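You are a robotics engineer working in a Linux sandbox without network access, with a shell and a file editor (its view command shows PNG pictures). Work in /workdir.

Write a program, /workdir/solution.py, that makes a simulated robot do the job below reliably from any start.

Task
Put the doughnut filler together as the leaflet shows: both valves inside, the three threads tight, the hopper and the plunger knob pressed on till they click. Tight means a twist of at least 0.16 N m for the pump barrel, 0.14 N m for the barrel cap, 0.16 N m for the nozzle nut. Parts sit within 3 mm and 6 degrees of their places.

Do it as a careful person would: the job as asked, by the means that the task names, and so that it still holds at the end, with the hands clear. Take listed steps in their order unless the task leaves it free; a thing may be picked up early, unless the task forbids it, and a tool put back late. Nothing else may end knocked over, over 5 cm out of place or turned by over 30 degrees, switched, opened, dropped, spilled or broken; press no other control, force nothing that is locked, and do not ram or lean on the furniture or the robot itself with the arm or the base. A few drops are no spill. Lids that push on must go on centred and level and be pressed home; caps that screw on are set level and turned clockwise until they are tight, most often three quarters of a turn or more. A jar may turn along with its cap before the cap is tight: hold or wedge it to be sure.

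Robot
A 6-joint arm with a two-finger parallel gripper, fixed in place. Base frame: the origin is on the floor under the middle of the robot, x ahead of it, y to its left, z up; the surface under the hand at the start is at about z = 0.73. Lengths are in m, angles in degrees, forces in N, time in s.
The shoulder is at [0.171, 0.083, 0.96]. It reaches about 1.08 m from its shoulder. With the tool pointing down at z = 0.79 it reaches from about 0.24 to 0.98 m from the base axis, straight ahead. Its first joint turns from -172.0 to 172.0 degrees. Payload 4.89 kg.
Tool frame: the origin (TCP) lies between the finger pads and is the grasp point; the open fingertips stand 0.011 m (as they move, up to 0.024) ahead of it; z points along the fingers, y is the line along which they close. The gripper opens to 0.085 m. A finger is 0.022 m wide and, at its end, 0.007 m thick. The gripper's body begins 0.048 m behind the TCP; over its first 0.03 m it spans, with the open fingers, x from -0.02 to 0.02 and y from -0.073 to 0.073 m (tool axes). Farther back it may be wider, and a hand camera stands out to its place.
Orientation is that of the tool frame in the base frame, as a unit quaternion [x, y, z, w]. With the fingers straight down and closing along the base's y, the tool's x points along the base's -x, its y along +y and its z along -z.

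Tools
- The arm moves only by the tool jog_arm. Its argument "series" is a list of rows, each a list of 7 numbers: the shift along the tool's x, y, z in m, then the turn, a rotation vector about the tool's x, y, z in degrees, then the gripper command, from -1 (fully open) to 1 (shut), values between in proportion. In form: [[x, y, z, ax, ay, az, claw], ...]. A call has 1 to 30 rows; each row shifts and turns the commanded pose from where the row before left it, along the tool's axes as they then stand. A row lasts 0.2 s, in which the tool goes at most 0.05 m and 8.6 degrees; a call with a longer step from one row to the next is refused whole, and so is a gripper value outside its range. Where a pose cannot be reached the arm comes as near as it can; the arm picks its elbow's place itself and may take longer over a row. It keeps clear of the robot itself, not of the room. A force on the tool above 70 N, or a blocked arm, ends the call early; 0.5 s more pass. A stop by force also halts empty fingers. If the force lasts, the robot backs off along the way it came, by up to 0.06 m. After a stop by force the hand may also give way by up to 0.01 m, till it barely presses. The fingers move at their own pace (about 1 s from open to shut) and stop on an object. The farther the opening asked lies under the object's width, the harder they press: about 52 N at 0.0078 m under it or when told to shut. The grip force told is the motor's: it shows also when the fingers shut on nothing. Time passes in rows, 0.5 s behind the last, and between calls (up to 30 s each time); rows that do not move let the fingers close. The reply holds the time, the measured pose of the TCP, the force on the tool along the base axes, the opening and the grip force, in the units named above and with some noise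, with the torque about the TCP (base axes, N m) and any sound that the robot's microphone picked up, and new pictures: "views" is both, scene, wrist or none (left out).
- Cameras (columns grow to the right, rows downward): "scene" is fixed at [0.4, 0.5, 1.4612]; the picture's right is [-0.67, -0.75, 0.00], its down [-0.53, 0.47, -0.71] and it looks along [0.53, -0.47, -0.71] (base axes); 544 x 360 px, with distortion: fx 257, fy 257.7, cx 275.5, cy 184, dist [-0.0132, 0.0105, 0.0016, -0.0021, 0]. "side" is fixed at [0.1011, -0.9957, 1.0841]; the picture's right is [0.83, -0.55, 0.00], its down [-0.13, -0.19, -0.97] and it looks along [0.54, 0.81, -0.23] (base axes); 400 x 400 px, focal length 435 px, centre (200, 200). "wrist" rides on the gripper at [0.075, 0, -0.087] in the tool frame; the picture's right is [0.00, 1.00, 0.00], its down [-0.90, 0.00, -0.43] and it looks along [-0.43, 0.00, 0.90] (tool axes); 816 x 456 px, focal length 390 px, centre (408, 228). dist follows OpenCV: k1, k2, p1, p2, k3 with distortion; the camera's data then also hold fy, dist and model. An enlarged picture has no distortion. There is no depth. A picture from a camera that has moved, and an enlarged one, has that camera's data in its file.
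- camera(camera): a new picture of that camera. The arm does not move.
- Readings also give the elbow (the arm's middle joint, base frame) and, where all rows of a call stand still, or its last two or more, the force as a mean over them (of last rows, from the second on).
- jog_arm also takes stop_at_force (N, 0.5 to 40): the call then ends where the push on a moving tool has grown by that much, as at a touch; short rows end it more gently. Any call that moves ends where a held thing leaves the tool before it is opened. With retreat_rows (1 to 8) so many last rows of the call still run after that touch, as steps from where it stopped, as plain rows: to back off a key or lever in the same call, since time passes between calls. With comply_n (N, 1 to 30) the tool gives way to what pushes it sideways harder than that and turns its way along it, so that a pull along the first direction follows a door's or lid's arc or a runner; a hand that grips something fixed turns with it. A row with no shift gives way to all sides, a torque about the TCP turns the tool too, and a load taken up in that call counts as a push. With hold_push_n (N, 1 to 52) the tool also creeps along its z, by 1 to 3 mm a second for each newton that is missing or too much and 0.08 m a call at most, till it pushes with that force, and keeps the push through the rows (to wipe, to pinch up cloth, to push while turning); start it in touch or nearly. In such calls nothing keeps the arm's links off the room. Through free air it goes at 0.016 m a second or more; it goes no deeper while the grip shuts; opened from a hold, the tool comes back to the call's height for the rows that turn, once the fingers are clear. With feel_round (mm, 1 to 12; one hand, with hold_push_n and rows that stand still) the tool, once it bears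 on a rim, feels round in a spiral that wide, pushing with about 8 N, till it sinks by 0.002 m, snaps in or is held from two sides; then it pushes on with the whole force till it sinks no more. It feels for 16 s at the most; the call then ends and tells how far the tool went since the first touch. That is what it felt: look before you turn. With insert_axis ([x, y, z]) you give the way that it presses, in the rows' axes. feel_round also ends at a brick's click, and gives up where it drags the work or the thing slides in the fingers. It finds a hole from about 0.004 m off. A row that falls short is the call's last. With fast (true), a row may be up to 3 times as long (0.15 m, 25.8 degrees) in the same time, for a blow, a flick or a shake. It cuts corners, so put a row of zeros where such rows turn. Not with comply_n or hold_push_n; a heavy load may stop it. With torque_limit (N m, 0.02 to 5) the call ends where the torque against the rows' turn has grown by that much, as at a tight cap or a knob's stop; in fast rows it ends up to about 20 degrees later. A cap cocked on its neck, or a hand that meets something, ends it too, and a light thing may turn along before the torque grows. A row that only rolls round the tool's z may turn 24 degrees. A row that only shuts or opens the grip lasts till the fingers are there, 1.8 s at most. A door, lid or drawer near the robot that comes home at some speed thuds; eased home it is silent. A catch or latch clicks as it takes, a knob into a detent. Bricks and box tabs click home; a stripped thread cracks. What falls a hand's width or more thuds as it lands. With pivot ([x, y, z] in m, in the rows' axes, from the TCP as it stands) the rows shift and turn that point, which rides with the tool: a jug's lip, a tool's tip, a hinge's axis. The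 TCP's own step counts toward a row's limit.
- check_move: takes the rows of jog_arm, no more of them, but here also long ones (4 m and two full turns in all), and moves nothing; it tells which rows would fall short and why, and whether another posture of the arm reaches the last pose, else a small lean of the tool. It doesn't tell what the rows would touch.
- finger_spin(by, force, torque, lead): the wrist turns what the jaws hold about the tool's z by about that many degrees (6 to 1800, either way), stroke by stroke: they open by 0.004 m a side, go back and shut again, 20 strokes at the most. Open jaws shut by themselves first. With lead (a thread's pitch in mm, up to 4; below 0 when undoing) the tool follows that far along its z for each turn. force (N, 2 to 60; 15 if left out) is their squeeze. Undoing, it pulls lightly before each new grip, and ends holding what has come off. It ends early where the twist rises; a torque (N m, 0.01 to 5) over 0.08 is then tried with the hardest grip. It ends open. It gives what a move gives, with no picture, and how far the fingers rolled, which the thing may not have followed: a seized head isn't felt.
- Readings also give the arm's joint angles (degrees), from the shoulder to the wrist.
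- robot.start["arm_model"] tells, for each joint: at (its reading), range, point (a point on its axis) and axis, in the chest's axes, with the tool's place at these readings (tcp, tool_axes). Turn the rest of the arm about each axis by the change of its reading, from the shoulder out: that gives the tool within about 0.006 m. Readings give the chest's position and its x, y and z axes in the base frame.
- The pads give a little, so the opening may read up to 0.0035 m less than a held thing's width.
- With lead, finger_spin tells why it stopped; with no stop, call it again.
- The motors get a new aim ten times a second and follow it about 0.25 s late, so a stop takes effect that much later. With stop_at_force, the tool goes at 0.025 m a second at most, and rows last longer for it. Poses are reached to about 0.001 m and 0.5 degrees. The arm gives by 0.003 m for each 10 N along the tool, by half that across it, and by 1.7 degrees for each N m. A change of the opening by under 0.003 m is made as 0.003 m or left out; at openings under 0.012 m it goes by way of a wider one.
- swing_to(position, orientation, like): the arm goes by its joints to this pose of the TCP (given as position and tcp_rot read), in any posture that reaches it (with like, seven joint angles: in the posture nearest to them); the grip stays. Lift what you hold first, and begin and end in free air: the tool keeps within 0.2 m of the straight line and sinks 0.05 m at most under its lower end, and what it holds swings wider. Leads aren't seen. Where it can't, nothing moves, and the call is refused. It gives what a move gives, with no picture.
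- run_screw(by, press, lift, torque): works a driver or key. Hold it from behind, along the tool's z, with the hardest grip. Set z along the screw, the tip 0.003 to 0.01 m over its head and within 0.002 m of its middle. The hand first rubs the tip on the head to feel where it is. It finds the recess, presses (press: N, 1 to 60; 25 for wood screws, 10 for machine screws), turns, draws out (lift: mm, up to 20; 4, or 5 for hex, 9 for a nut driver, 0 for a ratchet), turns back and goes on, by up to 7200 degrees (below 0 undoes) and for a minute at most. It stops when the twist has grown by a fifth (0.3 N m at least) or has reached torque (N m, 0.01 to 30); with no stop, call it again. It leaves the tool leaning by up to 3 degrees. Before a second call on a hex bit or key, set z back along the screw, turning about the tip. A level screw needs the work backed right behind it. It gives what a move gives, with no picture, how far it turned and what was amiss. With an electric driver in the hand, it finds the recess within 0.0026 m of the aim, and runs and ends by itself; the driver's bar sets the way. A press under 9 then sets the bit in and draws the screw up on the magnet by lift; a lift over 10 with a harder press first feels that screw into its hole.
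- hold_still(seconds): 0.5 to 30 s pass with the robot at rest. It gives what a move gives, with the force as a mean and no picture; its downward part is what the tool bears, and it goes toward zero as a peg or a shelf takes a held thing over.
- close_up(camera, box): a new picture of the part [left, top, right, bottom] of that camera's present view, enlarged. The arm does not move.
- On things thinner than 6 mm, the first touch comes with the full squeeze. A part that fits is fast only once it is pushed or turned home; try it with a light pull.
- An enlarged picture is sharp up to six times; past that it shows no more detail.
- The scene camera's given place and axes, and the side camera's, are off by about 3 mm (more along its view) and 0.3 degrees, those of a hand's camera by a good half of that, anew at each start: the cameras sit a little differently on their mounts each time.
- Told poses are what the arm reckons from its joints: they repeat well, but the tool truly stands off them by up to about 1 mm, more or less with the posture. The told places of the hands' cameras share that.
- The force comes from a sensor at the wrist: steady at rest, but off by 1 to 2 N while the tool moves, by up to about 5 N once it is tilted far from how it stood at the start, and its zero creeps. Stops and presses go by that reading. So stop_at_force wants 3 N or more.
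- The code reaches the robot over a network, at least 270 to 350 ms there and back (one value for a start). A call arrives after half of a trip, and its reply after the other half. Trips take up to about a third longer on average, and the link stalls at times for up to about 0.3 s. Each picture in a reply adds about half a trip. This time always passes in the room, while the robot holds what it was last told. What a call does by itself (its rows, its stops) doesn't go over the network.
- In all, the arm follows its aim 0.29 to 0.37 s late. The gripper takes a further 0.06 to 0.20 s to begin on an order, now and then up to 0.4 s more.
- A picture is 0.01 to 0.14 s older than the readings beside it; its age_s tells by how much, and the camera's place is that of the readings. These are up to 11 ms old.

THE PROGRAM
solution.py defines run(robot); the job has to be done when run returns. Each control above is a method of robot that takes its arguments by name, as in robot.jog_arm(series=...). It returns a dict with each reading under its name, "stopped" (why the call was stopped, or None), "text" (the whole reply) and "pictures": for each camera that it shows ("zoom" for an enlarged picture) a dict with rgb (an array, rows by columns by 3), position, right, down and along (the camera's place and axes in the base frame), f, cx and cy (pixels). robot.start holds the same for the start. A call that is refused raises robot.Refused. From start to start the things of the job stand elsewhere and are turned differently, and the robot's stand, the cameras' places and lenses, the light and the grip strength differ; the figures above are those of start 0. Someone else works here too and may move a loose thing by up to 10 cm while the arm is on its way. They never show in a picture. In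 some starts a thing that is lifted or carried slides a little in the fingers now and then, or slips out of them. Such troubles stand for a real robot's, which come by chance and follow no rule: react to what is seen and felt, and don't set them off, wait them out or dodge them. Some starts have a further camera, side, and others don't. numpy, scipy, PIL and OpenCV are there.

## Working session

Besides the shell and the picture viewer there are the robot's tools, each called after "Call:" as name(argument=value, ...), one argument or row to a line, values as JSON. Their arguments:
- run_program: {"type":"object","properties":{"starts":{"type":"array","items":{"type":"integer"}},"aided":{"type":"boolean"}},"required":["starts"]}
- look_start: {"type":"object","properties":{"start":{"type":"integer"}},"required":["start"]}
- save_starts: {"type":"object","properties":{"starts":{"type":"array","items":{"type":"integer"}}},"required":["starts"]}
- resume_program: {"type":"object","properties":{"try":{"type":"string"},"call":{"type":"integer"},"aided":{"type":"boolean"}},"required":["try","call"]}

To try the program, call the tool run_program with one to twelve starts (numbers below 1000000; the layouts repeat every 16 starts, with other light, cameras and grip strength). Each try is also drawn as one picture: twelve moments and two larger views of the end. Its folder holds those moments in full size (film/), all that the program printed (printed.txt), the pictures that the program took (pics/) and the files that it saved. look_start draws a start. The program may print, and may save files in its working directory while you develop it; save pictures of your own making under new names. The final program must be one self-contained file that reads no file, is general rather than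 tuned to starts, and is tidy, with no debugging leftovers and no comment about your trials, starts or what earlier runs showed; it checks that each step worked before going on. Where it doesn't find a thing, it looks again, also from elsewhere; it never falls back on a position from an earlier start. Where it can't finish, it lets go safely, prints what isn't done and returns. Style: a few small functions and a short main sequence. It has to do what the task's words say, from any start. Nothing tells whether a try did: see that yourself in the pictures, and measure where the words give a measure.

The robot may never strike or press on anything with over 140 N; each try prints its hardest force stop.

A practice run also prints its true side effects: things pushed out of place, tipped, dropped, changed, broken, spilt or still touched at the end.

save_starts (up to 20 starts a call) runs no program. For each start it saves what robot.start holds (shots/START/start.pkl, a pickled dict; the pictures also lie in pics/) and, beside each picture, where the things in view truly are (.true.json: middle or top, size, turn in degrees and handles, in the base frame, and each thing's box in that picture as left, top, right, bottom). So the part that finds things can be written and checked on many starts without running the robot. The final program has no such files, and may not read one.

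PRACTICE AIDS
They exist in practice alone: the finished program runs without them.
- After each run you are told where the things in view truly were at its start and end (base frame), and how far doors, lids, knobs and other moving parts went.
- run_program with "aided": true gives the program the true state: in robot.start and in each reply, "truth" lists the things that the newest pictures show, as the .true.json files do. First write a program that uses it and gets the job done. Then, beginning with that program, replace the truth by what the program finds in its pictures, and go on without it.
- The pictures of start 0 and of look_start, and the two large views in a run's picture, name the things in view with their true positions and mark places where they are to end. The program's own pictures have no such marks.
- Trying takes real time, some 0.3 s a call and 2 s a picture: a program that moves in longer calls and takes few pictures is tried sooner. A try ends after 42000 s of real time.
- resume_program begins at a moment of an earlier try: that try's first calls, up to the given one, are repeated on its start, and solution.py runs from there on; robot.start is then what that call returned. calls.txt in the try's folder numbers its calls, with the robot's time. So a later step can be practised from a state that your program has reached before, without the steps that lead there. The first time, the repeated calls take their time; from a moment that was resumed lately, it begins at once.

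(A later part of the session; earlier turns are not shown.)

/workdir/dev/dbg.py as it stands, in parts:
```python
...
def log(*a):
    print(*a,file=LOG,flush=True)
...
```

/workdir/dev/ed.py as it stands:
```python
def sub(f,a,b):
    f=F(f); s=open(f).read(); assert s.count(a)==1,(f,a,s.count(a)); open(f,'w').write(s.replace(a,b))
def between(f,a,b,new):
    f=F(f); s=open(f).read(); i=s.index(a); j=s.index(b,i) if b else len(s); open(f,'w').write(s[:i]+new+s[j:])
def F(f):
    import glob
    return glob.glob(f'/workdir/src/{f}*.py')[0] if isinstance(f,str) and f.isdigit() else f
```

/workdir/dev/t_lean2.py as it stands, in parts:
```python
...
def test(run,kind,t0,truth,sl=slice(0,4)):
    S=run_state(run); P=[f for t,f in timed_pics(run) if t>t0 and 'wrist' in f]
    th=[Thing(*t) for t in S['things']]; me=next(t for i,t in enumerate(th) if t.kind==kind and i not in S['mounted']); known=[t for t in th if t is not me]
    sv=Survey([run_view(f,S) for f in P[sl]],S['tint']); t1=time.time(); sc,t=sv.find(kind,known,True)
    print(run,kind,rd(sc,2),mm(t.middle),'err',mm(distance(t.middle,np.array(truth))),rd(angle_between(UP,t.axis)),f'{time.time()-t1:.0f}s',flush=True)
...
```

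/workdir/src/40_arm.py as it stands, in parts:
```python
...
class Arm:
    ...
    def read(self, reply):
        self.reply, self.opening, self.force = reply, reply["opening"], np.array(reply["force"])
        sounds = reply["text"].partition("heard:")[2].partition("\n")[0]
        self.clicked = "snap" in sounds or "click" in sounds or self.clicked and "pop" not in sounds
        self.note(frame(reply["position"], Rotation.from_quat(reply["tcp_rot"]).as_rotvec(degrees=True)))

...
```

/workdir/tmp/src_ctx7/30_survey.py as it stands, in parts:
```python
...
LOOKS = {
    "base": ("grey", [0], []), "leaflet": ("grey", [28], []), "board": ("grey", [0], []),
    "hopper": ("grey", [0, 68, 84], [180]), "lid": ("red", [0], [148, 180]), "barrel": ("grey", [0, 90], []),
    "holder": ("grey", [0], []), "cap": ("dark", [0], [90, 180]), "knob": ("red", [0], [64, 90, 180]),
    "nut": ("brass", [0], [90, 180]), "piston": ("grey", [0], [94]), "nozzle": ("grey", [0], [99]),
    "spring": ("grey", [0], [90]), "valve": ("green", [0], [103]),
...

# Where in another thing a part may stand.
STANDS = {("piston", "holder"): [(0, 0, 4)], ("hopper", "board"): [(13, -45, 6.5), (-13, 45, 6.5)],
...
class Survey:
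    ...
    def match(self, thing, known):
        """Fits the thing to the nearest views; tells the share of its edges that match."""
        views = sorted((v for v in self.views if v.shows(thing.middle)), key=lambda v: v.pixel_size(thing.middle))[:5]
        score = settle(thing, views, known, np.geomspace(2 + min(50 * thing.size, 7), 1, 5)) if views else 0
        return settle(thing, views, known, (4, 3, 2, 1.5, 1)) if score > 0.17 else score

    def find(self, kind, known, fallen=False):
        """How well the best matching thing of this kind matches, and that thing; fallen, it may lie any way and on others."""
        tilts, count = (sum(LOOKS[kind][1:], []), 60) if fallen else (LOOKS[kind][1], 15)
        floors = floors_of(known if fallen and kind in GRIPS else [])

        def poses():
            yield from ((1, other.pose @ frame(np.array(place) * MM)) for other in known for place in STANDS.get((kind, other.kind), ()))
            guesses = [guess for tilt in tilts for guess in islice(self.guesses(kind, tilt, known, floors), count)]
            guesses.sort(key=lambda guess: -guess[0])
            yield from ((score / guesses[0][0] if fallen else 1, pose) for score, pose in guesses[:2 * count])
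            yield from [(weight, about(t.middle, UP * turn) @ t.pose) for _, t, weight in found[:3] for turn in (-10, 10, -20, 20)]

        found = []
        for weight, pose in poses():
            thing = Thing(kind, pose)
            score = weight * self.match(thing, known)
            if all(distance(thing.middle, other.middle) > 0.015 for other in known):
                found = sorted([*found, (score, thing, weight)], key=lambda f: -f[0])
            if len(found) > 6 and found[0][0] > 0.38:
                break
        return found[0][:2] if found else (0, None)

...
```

Call:
run_program(
  starts=[131,132,133,134,135,136,137,143],
)

```text
start 131: the program ran to its end; ended at 3333 s after 1665 calls; force stops 1, the hardest at 71 N; side effects: none; picture: runs/033_start131/film.png
truly, at the start (base frame, m): filler base middle [0.57, -0.112, 0.76], turned -87.0 degrees; valve middle [0.53, 0.404, 0.748], turned 141.0 degrees; valve middle [0.459, -0.108, 0.748], turned 112.0 degrees; piston middle [0.641, -0.298, 0.791], turned -107.0 degrees; return spring middle [0.535, -0.312, 0.745], turned 46.0 degrees; filling nozzle middle [0.783, -0.351, 0.772], turned -167.0 degrees; hopper lid middle [0.666, 0.305, 0.747], turned -106.0 degrees; pump barrel middle [0.508, -0.421, 0.749], turned 149.0 degrees; barrel cap middle [0.387, -0.039, 0.738], turned 39.0 degrees; plunger knob middle [0.687, -0.017, 0.744], turned 180.0 degrees; nozzle nut middle [0.407, -0.213, 0.738], turned -92.0 degrees; hopper middle [0.636, 0.154, 0.802], turned -82.0 degrees; draining board middle [0.593, 0.136, 0.739], turned -82.0 degrees; leaflet middle [0.855, -0.073, 0.863], turned -88.0 degrees; piston holder middle [0.641, -0.298, 0.741], turned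 -107.0 degrees
truly, at the end (base frame, m): filler base middle [0.571, -0.112, 0.76], turned -87.0 degrees; valve middle [0.576, -0.196, 0.789], turned 81.0 degrees; valve middle [0.566, -0.037, 0.789], turned 124.0 degrees; piston middle [0.571, -0.123, 0.837], turned -94.0 degrees; return spring middle [0.571, -0.123, 0.866], turned -104.0 degrees; filling nozzle middle [0.576, -0.196, 0.827], turned -96.0 degrees; hopper lid middle [0.566, -0.036, 0.921], turned -144.0 degrees; pump barrel middle [0.571, -0.124, 0.808], turned 18.0 degrees; barrel cap middle [0.571, -0.124, 0.843], turned 152.0 degrees; plunger knob middle [0.571, -0.123, 0.898], turned -135.0 degrees; nozzle nut middle [0.575, -0.196, 0.784], turned 5.0 degrees; hopper middle [0.566, -0.036, 0.846], turned -59.0 degrees; draining board middle [0.593, 0.138, 0.739], turned -81.0 degrees; leaflet middle [0.857, -0.073, 0.863], turned -88.0 degrees; piston holder middle [0.641, -0.298, 0.741], turned -107.0 degrees
nozzle: test drop
barrel: test drop
cap: test drop
spring: test drop
knob: test drop
hopper: test drop
lid: test drop

start 132: the program ran to its end; ended at 7077 s after 2795 calls; force stops 0; side effects: none; picture: runs/033_start132/film.png
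truly, at the start (base frame, m): filler base middle [0.706, 0.179, 0.76], turned 1.0 degrees; valve middle [0.562, 0.496, 0.748], turned 148.0 degrees; valve middle [0.513, 0.227, 0.748], turned -25.0 degrees; piston middle [0.756, 0.012, 0.791], turned -104.0 degrees; return spring middle [0.767, -0.148, 0.745], turned 63.0 degrees; filling nozzle middle [0.79, -0.088, 0.772], turned 175.0 degrees; hopper lid middle [0.454, 0.526, 0.747], turned 29.0 degrees; pump barrel middle [0.447, -0.058, 0.749], turned 100.0 degrees; barrel cap middle [0.586, 0.052, 0.738], turned 161.0 degrees; plunger knob middle [0.828, 0.059, 0.744], turned -172.0 degrees; nozzle nut middle [0.663, 0.02, 0.738], turned 91.0 degrees; hopper middle [0.79, 0.513, 0.775], turned 166.0 degrees; piston holder middle [0.756, 0.012, 0.741], turned -104.0 degrees; order ticket middle [0.648, -0.218, 0.769], turned -90.0 degrees; ticket holder middle [0.648, -0.218, 0.742], turned -90.0 degrees; leaflet middle [0.967, 0.215, 0.863], turned -90.0 degrees
truly, at the end (base frame, m): filler base middle [0.705, 0.179, 0.76], turned 1.0 degrees; valve middle [0.789, 0.182, 0.789], turned 155.0 degrees; valve middle [0.63, 0.177, 0.789], turned 157.0 degrees; piston middle [0.758, 0.131, 0.766], turned -26.0 degrees; return spring middle [0.767, -0.148, 0.745], turned 63.0 degrees; filling nozzle middle [0.789, 0.181, 0.827], turned -175.0 degrees; hopper lid middle [0.412, 0.594, 0.747], turned 30.0 degrees; pump barrel middle [0.717, 0.179, 0.808], turned -102.0 degrees; barrel cap middle [0.586, 0.052, 0.738], turned 161.0 degrees; plunger knob middle [0.828, 0.059, 0.744], turned -172.0 degrees; nozzle nut middle [0.789, 0.181, 0.784], turned 93.0 degrees; hopper middle [0.79, 0.512, 0.776], turned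 166.0 degrees; leaflet middle [0.967, 0.215, 0.863], turned -90.0 degrees; piston holder middle [0.756, 0.012, 0.741], turned -104.0 degrees; draining board middle [0.725, 0.402, 0.739], turned -76.0 degrees
valve: test drop
valve: the valve is not where it was
valve: the valve is not where it was
valve: the valve slipped out
valve: stopped in row 11: the held thing left the tool; the commanded pose is now the measured one
valve: test drop
nozzle: test drop
nut: test drop
barrel: test drop
piston: test drop
piston: there is no room to take the piston
piston: the piston is not where it was
piston: there is no room to take the piston
piston: the piston is not where it was
piston: the fingers missed the piston
piston: the piston is not where it was
piston: there is no room to take the piston
Stopped: the piston could not be fitted. Not done: piston, cap, spring, knob, hopper, lid

start 133: the program ran to its end; ended at 3991 s after 1996 calls; force stops 0; side effects: none; picture: runs/033_start133/film.png
truly, at the start (base frame, m): filler base middle [0.578, -0.185, 0.76], turned -90.0 degrees; valve middle [0.401, -0.106, 0.748], turned 109.0 degrees; valve middle [0.762, 0.111, 0.748], turned -167.0 degrees; piston middle [0.636, -0.45, 0.791], turned -69.0 degrees; return spring middle [0.545, -0.369, 0.745], turned 165.0 degrees; filling nozzle middle [0.721, -0.44, 0.772], turned -171.0 degrees; hopper lid middle [0.73, 0.29, 0.747], turned -71.0 degrees; pump barrel middle [0.453, -0.191, 0.749], turned 135.0 degrees; barrel cap middle [0.48, -0.419, 0.738], turned -150.0 degrees; plunger knob middle [0.56, -0.473, 0.744], turned 102.0 degrees; nozzle nut middle [0.663, -0.353, 0.738], turned -61.0 degrees; hopper middle [0.704, -0.168, 0.77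], turned -2.0 degrees; draining board middle [0.598, 0.04, 0.739], turned -90.0 degrees; piston holder middle [0.636, -0.45, 0.741], turned -69.0 degrees; leaflet middle [0.867, -0.185, 0.863], turned -90.0 degrees
truly, at the end (base frame, m): filler base middle [0.578, -0.185, 0.76], turned -90.0 degrees; valve middle [0.578, -0.109, 0.789], turned 73.0 degrees; valve middle [0.578, -0.269, 0.789], turned 43.0 degrees; piston middle [0.578, -0.197, 0.837], turned -55.0 degrees; return spring middle [0.579, -0.197, 0.866], turned -167.0 degrees; filling nozzle middle [0.577, -0.269, 0.827], turned -153.0 degrees; hopper lid middle [0.578, -0.108, 0.921], turned -111.0 degrees; pump barrel middle [0.578, -0.197, 0.808], turned 153.0 degrees; barrel cap middle [0.578, -0.197, 0.843], turned -161.0 degrees; plunger knob middle [0.578, -0.197, 0.898], turned -80.0 degrees; nozzle nut middle [0.578, -0.269, 0.784], turned 3.0 degrees; hopper middle [0.578, -0.109, 0.846], turned 70.0 degrees; draining board middle [0.598, 0.04, 0.739], turned -90.0 degrees; leaflet middle [0.867, -0.185, 0.863], turned -90.0 degrees
valve: test drop
valve: test drop
valve: the valve is not where it was
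nozzle: test drop
nut: test drop
barrel: the barrel is not where it was
barrel: the barrel slipped out
barrel: test drop
cap: test drop
knob: test drop

start 134: the program ran to its end; ended at 2386 s after 1023 calls; force stops 0; side effects: jf barrel on the floor; picture: runs/033_start134/film.png
truly, at the start (base frame, m): filler base middle [0.735, 0.111, 0.76], turned 78.0 degrees; valve middle [0.571, 0.139, 0.748], turned 47.0 degrees; valve middle [0.615, 0.189, 0.748], turned -71.0 degrees; piston middle [0.926, -0.032, 0.791], turned -123.0 degrees; return spring middle [0.887, 0.073, 0.745], turned 60.0 degrees; filling nozzle middle [0.752, -0.125, 0.772], turned 139.0 degrees; hopper lid middle [0.677, 0.561, 0.747], turned 145.0 degrees; pump barrel middle [0.578, 0.022, 0.749], turned -8.0 degrees; barrel cap middle [0.879, -0.151, 0.738], turned -116.0 degrees; plunger knob middle [0.542, 0.237, 0.744], turned -51.0 degrees; nozzle nut middle [0.63, -0.106, 0.738], turned 19.0 degrees; hopper middle [0.882, 0.573, 0.77], turned -78.0 degrees; draining board middle [0.748, 0.39, 0.739], turned -90.0 degrees
truly, at the end (base frame, m): filler base middle [0.735, 0.111, 0.76], turned 78.0 degrees; valve middle [0.753, 0.193, 0.789], turned 52.0 degrees; valve middle [0.719, 0.037, 0.789], turned -96.0 degrees; piston middle [0.926, -0.032, 0.791], turned -123.0 degrees; return spring middle [0.887, 0.073, 0.745], turned 60.0 degrees; filling nozzle middle [0.752, 0.194, 0.827], turned 159.0 degrees; hopper lid middle [0.677, 0.561, 0.747], turned 145.0 degrees; pump barrel middle [0.178, -0.329, 0.019], turned 75.0 degrees; barrel cap middle [0.879, -0.151, 0.738], turned -116.0 degrees; plunger knob middle [0.542, 0.237, 0.744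], turned -51.0 degrees; nozzle nut middle [0.752, 0.194, 0.784], turned 107.0 degrees; hopper middle [0.882, 0.573, 0.77], turned -78.0 degrees; draining board middle [0.748, 0.39, 0.739], turned -90.0 degrees; leaflet middle [1.021, 0.245, 0.863], turned -91.0 degrees
valve: test drop
valve: the valve is not where it was
valve: test drop
barrel: test drop
Stopped: the barrel is not to be found. Not done: barrel, piston, cap, spring, knob, hopper, lid

start 135: the program ran to its end; ended at 3853 s after 1505 calls; force stops 0; side effects: none; picture: runs/033_start135/film.png
truly, at the start (base frame, m): filler base middle [0.579, 0.139, 0.76], turned 93.0 degrees; valve middle [0.684, 0.126, 0.748], turned 96.0 degrees; valve middle [0.65, 0.587, 0.748], turned -20.0 degrees; piston middle [0.71, -0.039, 0.791], turned -98.0 degrees; return spring middle [0.329, 0.013, 0.745], turned -136.0 degrees; filling nozzle middle [0.704, 0.258, 0.772], turned -166.0 degrees; hopper lid middle [0.415, 0.648, 0.747], turned 7.0 degrees; pump barrel middle [0.415, 0.089, 0.749], turned 30.0 degrees; barrel cap middle [0.383, 0.33, 0.738], turned 28.0 degrees; plunger knob middle [0.615, -0.119, 0.744], turned -80.0 degrees; nozzle nut middle [0.535, -0.083, 0.738], turned -6.0 degrees; hopper middle [0.673, 0.38, 0.802], turned -101.0 degrees; draining board middle [0.626, 0.376, 0.739], turned -101.0 degrees; leaflet middle [0.866, 0.184, 0.863], turned -93.0 degrees; piston holder middle [0.71, -0.039, 0.741], turned -98.0 degrees
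truly, at the end (base frame, m): filler base middle [0.579, 0.139, 0.76], turned 93.0 degrees; valve middle [0.583, 0.062, 0.789], turned 132.0 degrees; valve middle [0.673, 0.381, 0.752], turned -108.0 degrees; piston middle [0.71, -0.039, 0.791], turned -98.0 degrees; return spring middle [0.329, 0.013, 0.745], turned -136.0 degrees; filling nozzle middle [0.704, 0.258, 0.772], turned -166.0 degrees; hopper lid middle [0.415, 0.648, 0.747], turned 7.0 degrees; pump barrel middle [0.415, 0.089, 0.749], turned 30.0 degrees; barrel cap middle [0.383, 0.33, 0.738], turned 28.0 degrees; plunger knob middle [0.615, -0.119, 0.744], turned -80.0 degrees; nozzle nut middle [0.535, -0.083, 0.738], turned -6.0 degrees; hopper middle [0.673, 0.379, 0.802], turned -101.0 degrees; piston holder middle [0.71, -0.039, 0.741], turned -98.0 degrees; order ticket middle [0.548, -0.218, 0.769], turned -90.0 degrees; leaflet middle [0.866, 0.184, 0.863], turned -93.0 degrees; ticket holder middle [0.548, -0.218, 0.742], turned -90.0 degrees
valve: test drop
valve: test drop
valve: there is no room to take the valve
valve: the valve is not where it was
valve: there is no room to take the valve
valve: the valve is not where it was
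valve: there is no room to take the valve
valve: the valve is not where it was
valve: the valve is not where it was
Stopped: the valve could not be fitted. Not done: valve, nozzle, nut, barrel, piston, cap, spring, knob, hopper, lid

start 136: the program ran to its end; ended at 966 s after 413 calls; force stops 0; side effects: none; picture: runs/033_start136/film.png
truly, at the start (base frame, m): filler base middle [0.529, -0.253, 0.76], turned 13.0 degrees; valve middle [0.784, -0.154, 0.748], turned -143.0 degrees; valve middle [0.717, -0.234, 0.748], turned 157.0 degrees; piston middle [0.771, -0.482, 0.791], turned -71.0 degrees; return spring middle [0.576, -0.394, 0.745], turned -114.0 degrees; filling nozzle middle [0.358, -0.416, 0.772], turned -45.0 degrees; hopper lid middle [0.729, 0.138, 0.747], turned -145.0 degrees; pump barrel middle [0.645, -0.461, 0.749], turned -36.0 degrees; barrel cap middle [0.429, -0.421, 0.738], turned -4.0 degrees; plunger knob middle [0.535, -0.671, 0.744], turned -34.0 degrees; nozzle nut middle [0.716, -0.346, 0.738], turned -121.0 degrees; hopper middle [0.653, -0.068, 0.802], turned -95.0 degrees; draining board middle [0.607, -0.076, 0.739], turned -95.0 degrees
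truly, at the end (base frame, m): filler base middle [0.529, -0.253, 0.76], turned 13.0 degrees; valve middle [0.784, -0.154, 0.748], turned -143.0 degrees; valve middle [0.65, -0.169, 0.739], turned 46.0 degrees; piston middle [0.771, -0.482, 0.791], turned -71.0 degrees; return spring middle [0.576, -0.394, 0.745], turned -114.0 degrees; filling nozzle middle [0.358, -0.416, 0.772], turned -45.0 degrees; hopper lid middle [0.729, 0.138, 0.747], turned -145.0 degrees; pump barrel middle [0.645, -0.461, 0.749], turned -36.0 degrees; barrel cap middle [0.429, -0.421, 0.738], turned -4.0 degrees; plunger knob middle [0.535, -0.671, 0.744], turned -34.0 degrees; nozzle nut middle [0.716, -0.346, 0.738], turned -121.0 degrees; hopper middle [0.653, -0.068, 0.802], turned -95.0 degrees; draining board middle [0.607, -0.076, 0.739], turned -95.0 degrees; leaflet middle [0.926, -0.263, 0.863], turned -90.0 degrees; piston holder middle [0.771, -0.482, 0.741], turned -71.0 degrees
valve: the valve is not where it was
valve: there is no room to take the valve
valve: there is no room to take the valve
valve: there is no room to take the valve
valve: there is no room to take the valve
valve: there is no room to take the valve
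valve: there is no room to take the valve
valve: there is no room to take the valve
Stopped: the valve could not be fitted. Not done: valve, valve, nozzle, nut, barrel, piston, cap, spring, knob, hopper, lid

start 137: the program ran to its end; ended at 3908 s after 2016 calls; force stops 0; side effects: none; picture: runs/033_start137/film.png
truly, at the start (base frame, m): filler base middle [0.425, -0.16, 0.76], turned 178.0 degrees; valve middle [0.462, -0.27, 0.748], turned 150.0 degrees; valve middle [0.713, -0.184, 0.748], turned -26.0 degrees; piston middle [0.664, -0.512, 0.791], turned -99.0 degrees; return spring middle [0.64, -0.6, 0.745], turned -167.0 degrees; filling nozzle middle [0.629, -0.249, 0.772], turned 32.0 degrees; hopper lid middle [0.607, 0.23, 0.747], turned -71.0 degrees; pump barrel middle [0.425, -0.473, 0.749], turned -156.0 degrees; barrel cap middle [0.418, -0.339, 0.738], turned -29.0 degrees; plunger knob middle [0.549, -0.289, 0.744], turned 129.0 degrees; nozzle nut middle [0.389, -0.556, 0.738], turned -173.0 degrees; hopper middle [0.614, 0.076, 0.775], turned -147.0 degrees; draining board middle [0.643, -0.013, 0.739], turned -90.0 degrees
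truly, at the end (base frame, m): filler base middle [0.424, -0.16, 0.76], turned 178.0 degrees; valve middle [0.5, -0.162, 0.789], turned 69.0 degrees; valve middle [0.34, -0.157, 0.789], turned -144.0 degrees; piston middle [0.412, -0.159, 0.837], turned -95.0 degrees; return spring middle [0.412, -0.158, 0.866], turned -147.0 degrees; filling nozzle middle [0.341, -0.157, 0.827], turned -57.0 degrees; hopper lid middle [0.5, -0.162, 0.921], turned 118.0 degrees; pump barrel middle [0.412, -0.159, 0.808], turned 89.0 degrees; barrel cap middle [0.412, -0.159, 0.843], turned 55.0 degrees; plunger knob middle [0.412, -0.159, 0.898], turned -176.0 degrees; nozzle nut middle [0.34, -0.157, 0.784], turned -19.0 degrees; hopper middle [0.5, -0.162, 0.846], turned -64.0 degrees; draining board middle [0.643, -0.013, 0.739], turned -90.0 degrees; leaflet middle [0.841, -0.326, 0.863], turned -90.0 degrees
valve: the valve is not where it was
valve: test drop
valve: the valve is not where it was
nut: test drop
barrel: test drop
spring: test drop
knob: test drop
knob: the fingers missed the knob
hopper: test drop
lid: test drop

start 143: the program ran to its end; ended at 3923 s after 1978 calls; force stops 0; side effects: none; picture: runs/033_start143/film.png
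truly, at the start (base frame, m): filler base middle [0.555, 0.22, 0.76], turned -152.0 degrees; valve middle [0.496, 0.492, 0.752], turned -94.0 degrees; valve middle [0.72, 0.303, 0.748], turned -46.0 degrees; piston middle [0.86, 0.214, 0.791], turned -31.0 degrees; return spring middle [0.956, 0.236, 0.745], turned 23.0 degrees; filling nozzle middle [0.918, 0.053, 0.772], turned -86.0 degrees; hopper lid middle [0.348, 0.602, 0.747], turned 43.0 degrees; pump barrel middle [0.979, 0.185, 0.749], turned -127.0 degrees; barrel cap middle [0.746, 0.169, 0.738], turned 130.0 degrees; plunger knob middle [0.782, 0.107, 0.744], turned 8.0 degrees; nozzle nut middle [0.711, 0.0, 0.738], turned 153.0 degrees; hopper middle [0.611, 0.488, 0.775], turned 15.0 degrees
truly, at the end (base frame, m): filler base middle [0.554, 0.221, 0.76], turned -153.0 degrees; valve middle [0.48, 0.182, 0.789], turned 51.0 degrees; valve middle [0.622, 0.256, 0.789], turned -46.0 degrees; piston middle [0.543, 0.215, 0.837], turned 67.0 degrees; return spring middle [0.544, 0.215, 0.866], turned -175.0 degrees; filling nozzle middle [0.48, 0.182, 0.827], turned -66.0 degrees; hopper lid middle [0.622, 0.255, 0.921], turned 4.0 degrees; pump barrel middle [0.544, 0.215, 0.808], turned 114.0 degrees; barrel cap middle [0.544, 0.215, 0.843], turned 156.0 degrees; plunger knob middle [0.543, 0.215, 0.898], turned -12.0 degrees; nozzle nut middle [0.48, 0.182, 0.784], turned -98.0 degrees; hopper middle [0.622, 0.256, 0.846], turned 98.0 degrees; leaflet middle [0.814, 0.482, 0.863], turned -45.0 degrees; draining board middle [0.48, 0.452, 0.739], turned -35.0 degrees; piston holder middle [0.86, 0.214, 0.741], turned -31.0 degrees
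valve: test drop
nut: test drop
barrel: test drop
piston: test drop
cap: test drop
spring: test drop
spring: the fingers missed the spring
spring: the spring cannot be stood up
knob: test drop
lid: test drop
```

```bash
cd /workdir; grep -v " check " runs/033_start136/log.txt | cut -c1-170 | head -48; echo ======; grep -n -B14 -A8 "70 N\|passed\|above 70" runs/033_start131/log.txt | cut -c1-220 | head -60
```

```text
  find base 0.5 ([530.7, -252.5, 735.0], 0.0) 18
  find leaflet 0.79 ([905.3, -260.9, 865.6], 30.0) 18
  find board 0.54 ([606.6, -75.6, 739.0], 0.0) 18
  find hopper 0.56 ([652.2, -66.4, 802.0], 0.0) 18
  find lid 0.56 ([727.7, 139.6, 747.0], 0.0) 18
  find barrel 0.37 ([644.6, -458.7, 750.6], 90.0) 18
  find holder 0.55 ([770.8, -479.6, 741.0], 0.0) 18
  find cap 0.58 ([429.3, -419.9, 738.0], 0.0) 18
  find knob 0.46 ([537.1, -670.4, 744.5], 0.0) 18
  find nut 0.62 ([715.9, -344.2, 738.0], 0.0) 18
  find piston 0.43 ([770.5, -480.0, 791.5], 0.0) 18
  find nozzle 0.48 ([358.7, -415.6, 772.0], 0.0) 18
  find spring 0.42 ([576.9, -392.0, 745.0], 0.0) 18
  find valve 0.47 ([716.7, -231.7, 748.0], 0.0) 18
  find valve 0.44 ([783.6, -152.2, 748.0], 0.0) 18
STOCK mount [1.9, -0.3, -0.2] [0.15, 0.0, -0.0]
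STATE 0 time 130.8
   fit#1 valve grasp 0.05 moved [2.1, 0.8, -0.0] 0.0 tilt 0.0 z 0.0
  !! grasp the valve is not where it was
CHECK valve False -41.0 tilt 0.0 t189 z126.0 F[-0.3, -0.3, -0.2] w85.2/0
  find valve 0.49 ([649.0, -168.3, 740.4], 100.0) 4
   fit#4 valve confirm 0.61 at [649.2, -168.1, 739.1] moved 1.3 tilt 104.2 colour True
   fit#5 valve confirm 0.6 at [649.3, -168.2, 739.2] moved 0.2 tilt 104.6 colour True
  !! drag_out there is no room to reach the valve
   fit#6 valve confirm 0.61 at [649.4, -168.1, 739.1] moved 0.2 tilt 104.6 colour True
  !! grasp there is no room to take the valve
CHECK valve False -27.3 tilt 104.6 t292 z126.2 F[-0.6, 0.7, -0.5] w85.2/0
  find valve 0.43 ([649.1, -167.8, 740.4], 101.0) 4
   fit#9 valve confirm 0.59 at [649.4, -168.1, 739.4] moved 1.1 tilt 104.1 colour True
   fit#10 valve confirm 0.6 at [649.7, -167.9, 739.1] moved 0.5 tilt 105.2 colour True
  !! drag_out there is no room to reach the valve
   fit#11 valve confirm 0.58 at [649.3, -168.1, 739.2] moved 0.4 tilt 104.3 colour True
  !! grasp there is no room to take the valve
CHECK valve False -27.3 tilt 104.3 t394 z126.6 F[-0.7, 1.0, -0.4] w85.2/0
  find valve 0.43 ([649.1, -167.7, 739.9], 101.0) 4
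   fit#14 valve confirm 0.59 at [649.6, -168.1, 739.1] moved 1.0 tilt 104.6 colour True
   fit#15 valve confirm 0.61 at [649.2, -168.0, 739.4] moved 0.5 tilt 104.6 colour True
  !! drag_out there is no room to reach the valve
   fit#16 valve confirm 0.59 at [649.3, -168.1, 739.1] moved 0.4 tilt 104.5 colour True
  !! grasp there is no room to take the valve
CHECK valve False -27.4 tilt 104.5 t496 z127.3 F[-0.9, 1.0, -0.4] w85.2/0
  find valve 0.4 ([649.1, -167.7, 740.1], 101.0) 4
   fit#19 valve confirm 0.59 at [649.4, -168.0, 739.1] moved 1.1 tilt 104.5 colour True
   fit#20 valve confirm 0.6 at [649.4, -168.3, 739.2] moved 0.3 tilt 104.7 colour True
  !! drag_out there is no room to reach the valve
   fit#21 valve confirm 0.59 at [649.4, -168.1, 739.2] moved 0.2 tilt 104.7 colour True
  !! grasp there is no room to take the valve
CHECK valve False -27.2 tilt 104.7 t609 z125.8 F[0.1, 0.8, 0.0] w85.2/0
======
390-   fit#142 hopper check 0.19 moved [-0.1, -0.3, -0.8] 0.3 tilt 0.4 z 49.6
391-   fit#143 hopper check 0.2 moved [-0.3, 0.7, -2.9] 0.8 tilt 0.7 z 52.5
392-CHECK hopper False 29.0 tilt 1.3 t2810 z251.9 F[-0.7, -0.1, -0.3] w85.1/0
393-  find hopper 0.58 ([670.5, 9.6, 771.8], 67.0) 4
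394-   fit#144 hopper confirm 0.63 at [670.6, 9.8, 771.1] moved 0.7 tilt 66.5 colour True
395-   fit#145 hopper confirm 0.55 at [670.5, 9.8, 771.3] moved 0.2 tilt 66.6 colour True
396-   fit#146 hopper grasp 0.69 moved [-0.2, 0.2, -0.0] 0.1 tilt 66.5 z 15.2
397-   fit#147 hopper grasp 0.63 moved [-2.3, -2.0, -0.3] 2.0 tilt 65.9 z 14.9
398- grasp hopper t2898 z77.8 F[-1.0, -0.1, -1.5] w6.5/56 inhand [88.2, -47.4, 102.3] lean 22.0
399-   fit#148 hopper check_held 0.6 moved [-0.0, -0.2, -0.0] 0.0 tilt 65.8 z 45.0
400-   fit#149 hopper check_held 0.63 moved [-0.3, -0.4, -0.5] 0.2 tilt 65.7 z 44.6
401-   fit#150 hopper check_held 0.26 moved [1.7, -1.4, -0.0] 0.0 tilt 0.3 z 80.4
402-   fit#151 hopper check_held 0.66 moved [10.5, -5.9, -0.4] 4.6 tilt 4.4 z 80.0
403-   fit#151 base insert 0.45 moved [0.2, -0.2, 0.2] 0.0 tilt 0.1 z 0.2
404:    ~ t2912 z212.6 F[-1.5, 1.4, 13.4] w6.5/56 mf: [6.11, 16.65, 66.62] | stops so far: 1, the hardest at 71 N | stopped in row 3: the force on the tool passed its limit at 71 N (the readings are from after the stop);
405-    ~ t2915 z212.9 F[-1.2, -1.1, 5.0] w6.5/56 stops so far: 1, the hardest at 71 N | stopped in row 3: F
406- lower gap 24.1 off [3.0, 1.3] tilt 0.0 t2915 z212.9 F[-1.2, -1.1, 5.0] w6.5/56
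407-    ~ t2926 z202.5 F[-1.7, -1.2, 5.4] w6.5/56 mf: [-0.92, 0.07, 10.32] | the tool went since the first touch: [0.0036, 0.0025, -0.0103] | stops so far: 1, the hardest at 71 N | stopped in row 12: it sank and bears ag
408- push 10 feel t2926 z202.5 F[-1.7, -1.2, 5.4] w6.5/56 foot 64.3 
409-    ~ t2934 z196.5 F[-1.1, -1.9, 4.3] w6.5/56 mf: [-0.92, 0.16, 10.41] | the tool went since the first touch: [0.0034, 0.0002, -0.0059] | stops so far: 1, the hardest at 71 N | stopped in row 12: it sank and bears ag
410- push 10 feel t2934 z196.5 F[-1.1, -1.9, 4.3] w6.5/56 foot 58.3 
411-    ~ t2944 z187.0 F[-0.9, -1.6, 4.6] w6.1/56 mf: [-1.37, -0.1, 10.23] | the tool went since the first touch: [0.003, 0.0029, -0.0093] | stops so far: 1, the hardest at 71 N | stopped in row 12: it sank and bears aga
412- push 10 feel t2944 z187.0 F[-0.9, -1.6, 4.6] w6.1/56 foot 48.4 
```

```bash
cd /workdir && python3 - <<'E'
import cv2,numpy as np,glob
fs=[glob.glob(f'/workdir/runs/033_start136/o{n:03d}*.jpg')[0] for n in (1,4)]+[glob.glob(f'/workdir/runs/033_start131/o{n:03d}*.jpg')[0] for n in (150,151)]
fs+=sorted(glob.glob('/workdir/runs/033_start132/o*piston_confirm.jpg'))[:1]+sorted(glob.glob('/workdir/runs/033_start135/o*valve_confirm.jpg'))[-1:]
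ims=[cv2.resize(cv2.imread(f),(612,342)) for f in fs]
cv2.imwrite('/workdir/tmp/a.png',np.vstack([np.hstack(ims[i:i+2]) for i in (0,2,4)]))
E
awk '/DROP piston/{p=1} p' runs/033_start132/log.txt | grep -v " check \|CHECK" | cut -c1-150 | head -50
```

```text
  DROP piston [733.0, 126.0, 190.7] tilt 0.0 base-rel [14.8, -54.2]
  !! insert test drop
  find piston 0.29 ([752.5, 87.8, 787.5], 0.0) 4
   fit#164 piston confirm 0.19 at [753.2, 87.8, 787.5] moved 0.7 tilt 0.0 colour True
  find piston 0.26 ([753.7, 87.5, 787.5], 0.0) 3
   fit#165 piston confirm 0.19 at [754.3, 87.8, 787.5] moved 0.8 tilt 0.0 colour True
  find piston 0.29 ([927.2, 8.3, 740.4], 102.0) 4
   fit#166 piston confirm 0.37 at [927.4, 6.9, 740.0] moved 1.4 tilt 95.3 colour True
   fit#167 piston confirm 0.37 at [927.4, 7.8, 739.1] moved 1.3 tilt 94.2 colour True
  !! drag_out there is no room to reach the piston
   fit#168 piston confirm 0.38 at [927.5, 7.5, 739.6] moved 0.6 tilt 94.6 colour True
  !! grasp there is no room to take the piston
  find piston 0.33 ([816.0, 349.7, 739.3], 100.0) 4
   fit#182 piston confirm 0.16 at [814.3, 351.0, 739.6] moved 2.1 tilt 92.4 colour True
  find piston 0.21 ([770.3, 241.4, 747.6], 101.0) 3
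   fit#183 piston confirm 0.21 at [773.3, 242.2, 747.9] moved 3.1 tilt 107.5 colour True
  find piston 0.24 ([819.4, 391.1, 757.6], 93.0) 4
   fit#184 piston confirm 0.23 at [822.3, 392.4, 757.8] moved 3.2 tilt 96.2 colour True
  find piston 0.3 ([767.4, 230.4, 749.6], 89.0) 3
   fit#185 piston confirm 0.21 at [764.3, 232.7, 749.4] moved 3.8 tilt 96.4 colour True
  find piston 0.22 ([775.2, 151.8, 779.9], 97.0) 4
   fit#186 piston confirm 0.25 at [774.6, 152.4, 749.7] moved 30.3 tilt 92.5 colour True
  find piston 0.28 ([639.4, 358.9, 757.8], 85.0) 3
   fit#187 piston confirm 0.23 at [635.9, 358.9, 758.1] moved 3.5 tilt 81.6 colour True
  find piston 0.22 ([786.6, 121.9, 748.4], 89.0) 18
   fit#188 piston confirm 0.16 at [786.7, 121.6, 748.3] moved 0.4 tilt 85.9 colour True
  find piston 0.22 ([817.9, 397.6, 757.5], 87.0) 3
   fit#189 piston confirm 0.28 at [820.0, 402.1, 756.9] moved 5.1 tilt 89.0 colour True
  find piston 0.22 ([626.3, 371.7, 756.7], 89.0) 18
   fit#190 piston confirm 0.27 at [623.5, 370.4, 756.0] moved 3.1 tilt 89.2 colour True
  find piston 0.24 ([599.4, 205.4, 779.8], 96.0) 3
   fit#191 piston confirm 0.12 at [598.6, 204.8, 827.5] moved 47.8 tilt 0.0 colour True
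  find piston 0.22 ([591.3, 177.7, 744.3], 95.0) 18
   fit#192 piston confirm 0.3 at [591.1, 177.5, 749.8] moved 5.6 tilt 93.0 colour True
  find piston 0.36 ([626.7, 378.9, 758.3], 95.0) 3
   fit#193 piston confirm 0.16 at [626.8, 379.5, 758.2] moved 0.6 tilt 90.6 colour True
   fit#194 piston confirm 0.28 at [591.4, 176.0, 750.2] moved 1.6 tilt 92.6 colour True
  !! fetch the piston is not where it was
  find piston 0.33 ([591.6, 175.9, 747.0], 90.0) 4
   fit#208 piston confirm 0.28 at [591.2, 174.8, 749.8] moved 3.0 tilt 95.8 colour True
  find piston 0.37 ([631.5, 364.1, 756.3], 88.0) 3
   fit#209 piston confirm 0.18 at [630.7, 365.8, 757.5] moved 2.2 tilt 95.3 colour True
  find piston 0.29 ([786.7, 120.4, 749.1], 89.0) 4
   fit#210 piston confirm 0.16 at [787.4, 120.3, 748.9] moved 0.8 tilt 84.3 colour True
  find piston 0.2 ([752.8, 87.9, 787.5], 0.0) 3
   fit#211 piston confirm 0.21 at [752.8, 88.8, 787.5] moved 0.9 tilt 0.0 colour True
  find piston 0.3 ([872.1, 286.1, 787.5], 0.0) 4
   fit#212 piston confirm 0.3 at [872.9, 285.8, 739.9] moved 47.7 tilt 94.0 colour True
  find piston 0.29 ([770.6, 133.2, 749.8], 97.0) 3
   fit#213 piston confirm 0.18 at [770.9, 130.1, 749.6] moved 3.1 tilt 102.5 colour True
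```

View /workdir/tmp/a.png

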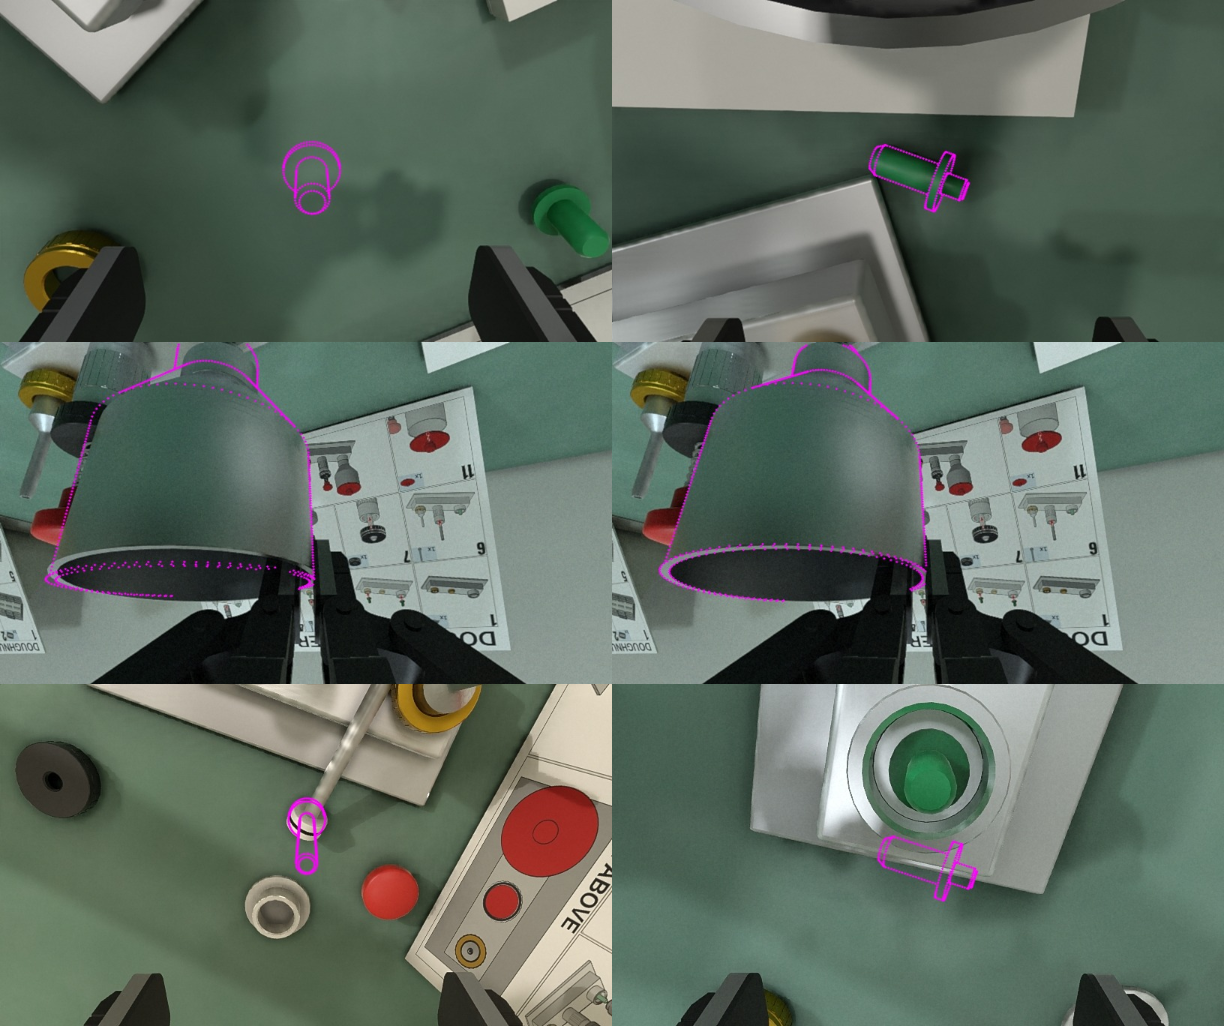

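```bash
cd /workdir && grep -B6 "DROP barrel" runs/033_start134/log.txt | cut -c1-140; grep -h "DROP barrel" -A40 runs/02[45]_*/log.txt runs/033*/log.txt | awk '/DROP barrel/{printf "%s %s %s tilt %s ->",$3,$4,$5,$7; w=1} w&&/find barrel/{print $4,$5,$7; w=0}'; echo; python3 - <<'E'
import glob,re,collections
T=collections.defaultdict(list)
for f in glob.glob('/workdir/runs/02[5-9]*/log.txt')+glob.glob('/workdir/runs/03*/log.txt'):
    last={}
    for l in open(f):
        m=re.match(r'\s+fit#\d+ (\w+) confirm ([\d.]+) ',l)
        if m: last[m[1]]=float(m[2])
        m=re.match(r' grasp (\w+)',l)
        if m and m[1] in last: T[m[1]].append(last.pop(m[1]))
for k,v in T.items(): v=sorted(v); print(k,len(v),v[:5],v[len(v)//2])
E
cat dev/t_lean2.py; cat dev/off.py | head -50
```

```text
   fit#71 barrel confirm 0.6 at [544.4, 13.8, 767.5] moved 0.4 tilt 0.0 colour True
   fit#72 barrel grasp 0.61 moved [0.1, -0.2, -0.0] 0.0 tilt 0.0 z -0.0
   fit#73 barrel grasp 0.65 moved [0.5, -0.3, -0.0] 0.0 tilt 0.1 z -0.5
 grasp barrel t1607 z79.7 F[-1.3, 0.8, 0.2] w38.0/52 inhand [-0.6, -0.4, 80.2] lean 0.0
   fit#74 barrel check_held 0.68 moved [-0.0, -0.0, -0.0] 0.0 tilt 0.1 z 29.1
    ~ t1615 z159.4 F[-1.4, 1.1, 0.0] w85.1/0 mf: [-1.29, 0.97, -0.05]
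  DROP barrel [681.3, 79.0, 116.7] tilt 0.0 base-rel [-53.4, 45.7]
[413.4, -325.8, 67.5] tilt 0.0 ->([391.3, -335.4, 0.0)
[543.7, -361.6, 61.2] tilt 35.0 ->([524.8, -401.6, 86.0)
[561.6, -430.4, 85.3] tilt 0.0 ->([558.2, -468.9, 0.0)
[439.8, -363.7, 71.4] tilt 0.0 ->([436.1, -402.1, 0.0)
[551.9, -493.6, 55.5] tilt 65.0 ->([606.2, -624.7, 93.0)
[543.2, -353.9, 59.9] tilt 45.0 ->([569.4, -349.2, 87.0)
[495.7, -406.6, 59.9] tilt 53.0 ->([471.3, -422.2, 90.0)
[665.2, 77.0, 71.7] tilt 0.0 ->([615.4, 12.1, 0.0)
[414.0, -273.8, 44.0] tilt 90.0 ->([422.0, -295.5, 89.0)
[681.3, 79.0, 116.7] tilt 0.0 ->([818.8, 343.2, 73.0)
[424.9, -464.2, 49.4] tilt 78.0 ->([449.2, -498.5, 91.0)
[672.2, 30.0, 59.7] tilt 49.0 ->([742.5, 68.1, 90.0)

valve 60 [0.33, 0.33, 0.45, 0.46, 0.47] 0.59
nut 11 [0.58, 0.61, 0.62, 0.63, 0.65] 0.65
barrel 40 [0.38, 0.45, 0.45, 0.46, 0.46] 0.56
cap 7 [0.14, 0.52, 0.67, 0.68, 0.7] 0.68
spring 18 [0.36, 0.39, 0.41, 0.43, 0.43] 0.47
hopper 14 [0.55, 0.55, 0.57, 0.57, 0.58] 0.6
nozzle 19 [0.42, 0.43, 0.47, 0.5, 0.5] 0.54
piston 15 [0.48, 0.51, 0.52, 0.57, 0.58] 0.63
knob 21 [0.42, 0.43, 0.44, 0.53, 0.56] 0.6
lid 5 [0.58, 0.61, 0.65, 0.65, 0.71] 0.65
exec(open('/workdir/dev/off.py').read())
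def test(run,kind,t0,truth,sl=slice(0,4)):
    S=run_state(run); P=[f for t,f in timed_pics(run) if t>t0 and 'wrist' in f]
    th=[Thing(*t) for t in S['things']]; me=next(t for i,t in enumerate(th) if t.kind==kind and i not in S['mounted']); known=[t for t in th if t is not me]
    sv=Survey([run_view(f,S) for f in P[sl]],S['tint']); t1=time.time(); sc,t=sv.find(kind,known,True)
    print(run,kind,rd(sc,2),mm(t.middle),'err',mm(distance(t.middle,np.array(truth))),rd(angle_between(UP,t.axis)),f'{time.time()-t1:.0f}s',flush=True)
test('024_start124','hopper',2521,(0.732,0.114,0.785))
test('024_start126','spring',2414,(0.711,-0.237,0.739))
test('024_start126','spring',2414,(0.711,-0.237,0.739),slice(4,7))
test('024_start129','valve',433,(0.65,0.208,0.74))
test('024_start120','nut',492,(0.68,-0.294,0.738))
import sys,glob,json,os
exec(''.join(open(f).read() for f in sorted(glob.glob('/workdir/src/[0-5]*.py')))+open('/workdir/dev/hook.py').read())
CAMERA = frame((0.075, 0, -0.0874), (-20.0, -20.0, 88.38))
def pic_view(f,gap=85):
    p=json.load(open(f[:-4]+'.json')); p['rgb']=cv2.imread(f)[...,::-1].copy(); C=camera_pose(p)
    return View(p,C,[Thing('hand',C@inverse(CAMERA),hand_solids(gap))])
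def draw(view,things,scale=1,crop=None):
    im=cv2.resize(view.rgb[...,::-1],None,fx=scale,fy=scale,interpolation=cv2.INTER_CUBIC)
    for t in things:
        P,_=visible_edges(view,t,[o for o in things if o is not t])
        for u in (view.pixels(P)+0.5)*scale-0.5: cv2.circle(im,(int(u[0]*16),int(u[1]*16)),12,(255,0,255),-1,cv2.LINE_AA,4)
    if crop is not None:
        c=np.int32(view.pixels(crop[0])*scale); h=crop[1]
        im=cv2.copyMakeBorder(im,h,h,h,h,0)[max(c[1],0):c[1]+2*h,max(c[0],0):c[0]+2*h]
    return im
sys.path.insert(0,'/workdir/dev'); from montage import montage
def timed_pics(run):
    ts=[float(l.split()[1]) for l in open(f'runs/{run}/calls.txt') if l.split()[-1] in('camera','close_up')]
    fs=sorted([f for f in glob.glob(f'runs/{run}/pics/*.png') if not os.path.basename(f).startswith('000_')],key=lambda f:int(os.path.basename(f).split('_')[0]))
    assert len(ts)==len(fs),(len(ts),len(fs)); return list(zip(ts,fs))
def run_view(f,S,gap=85):
    p=json.load(open(f[:-4]+'.json')); p['rgb']=cv2.imread(f)[...,::-1].copy(); H=camera_pose(p)@inverse(S['camera'])
    return View(p,H@S['mount']@S['camera'],[Thing('hand',H,hand_solids(gap))])
def run_state(run,n=None):
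    fs=sorted(glob.glob(f'runs/{run}/state*.pkl'),key=lambda f:int(f.split('state')[1][:-4]))
    return pickle.load(open(fs[-1] if n is None else fs[n],'rb'))
```

```bash
cd /workdir && python3 - <<'E'
exec(open('/workdir/dev/ed.py').read())
sub('30','''# Where in another thing''','''# Tilts at which a long part may lean on something after a fall.
PROPPED = {"piston": [55, 68, 80, 108], "nozzle": [70, 85, 115], "barrel": [60, 75]}

# Where in another thing''')
sub('30','''(sum(LOOKS[kind][1:], []), 60) if fallen''','''(sum(LOOKS[kind][1:], PROPPED.get(kind, [])), 60) if fallen''')
E
grep -n "CHECK piston" runs/033_start132/log.txt | head -2; cat > dev/t_lean3.py <<'E'
exec(open('/workdir/dev/t_lean2.py').read().split("test('024")[0])
import sys
T0=float(sys.argv[1])
test('033_start132','piston',T0,(0.758,0.131,0.766))
test('033_start132','piston',T0,(0.758,0.131,0.766),slice(4,7))
test('025_start120','piston',1523,(0.581,-0.369,0.739))
test('025_start124','piston',2003,(0.69,-0.41,0.739))
E
python3 dev/t_lean3.py $(grep "CHECK piston" runs/033_start132/log.txt | head -1 | sed 's/.* t\([0-9]*\) z.*/\1/' | awk '{print $1+1}')
```

```text
389:CHECK piston False 83.3 tilt 0.5 t3436 z215.0 F[1.5, 0.2, 0.3] w85.3/0
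414:CHECK piston False -35.8 tilt 94.6 t3652 z215.0 F[1.3, 0.6, -0.1] w85.3/0
033_start132 piston 0.4 [758.6, 131.9, 782.1] err 16.2 49.3 2s
033_start132 piston 0.44 [757.8, 131.5, 770.1] err 4.2 59.7 2s
025_start120 piston 0.43 [580.8, -365.7, 741.5] err 4.2 92.7 2s
025_start124 piston 0.32 [688.2, -409.6, 737.5] err 2.3 93.3 23s
```

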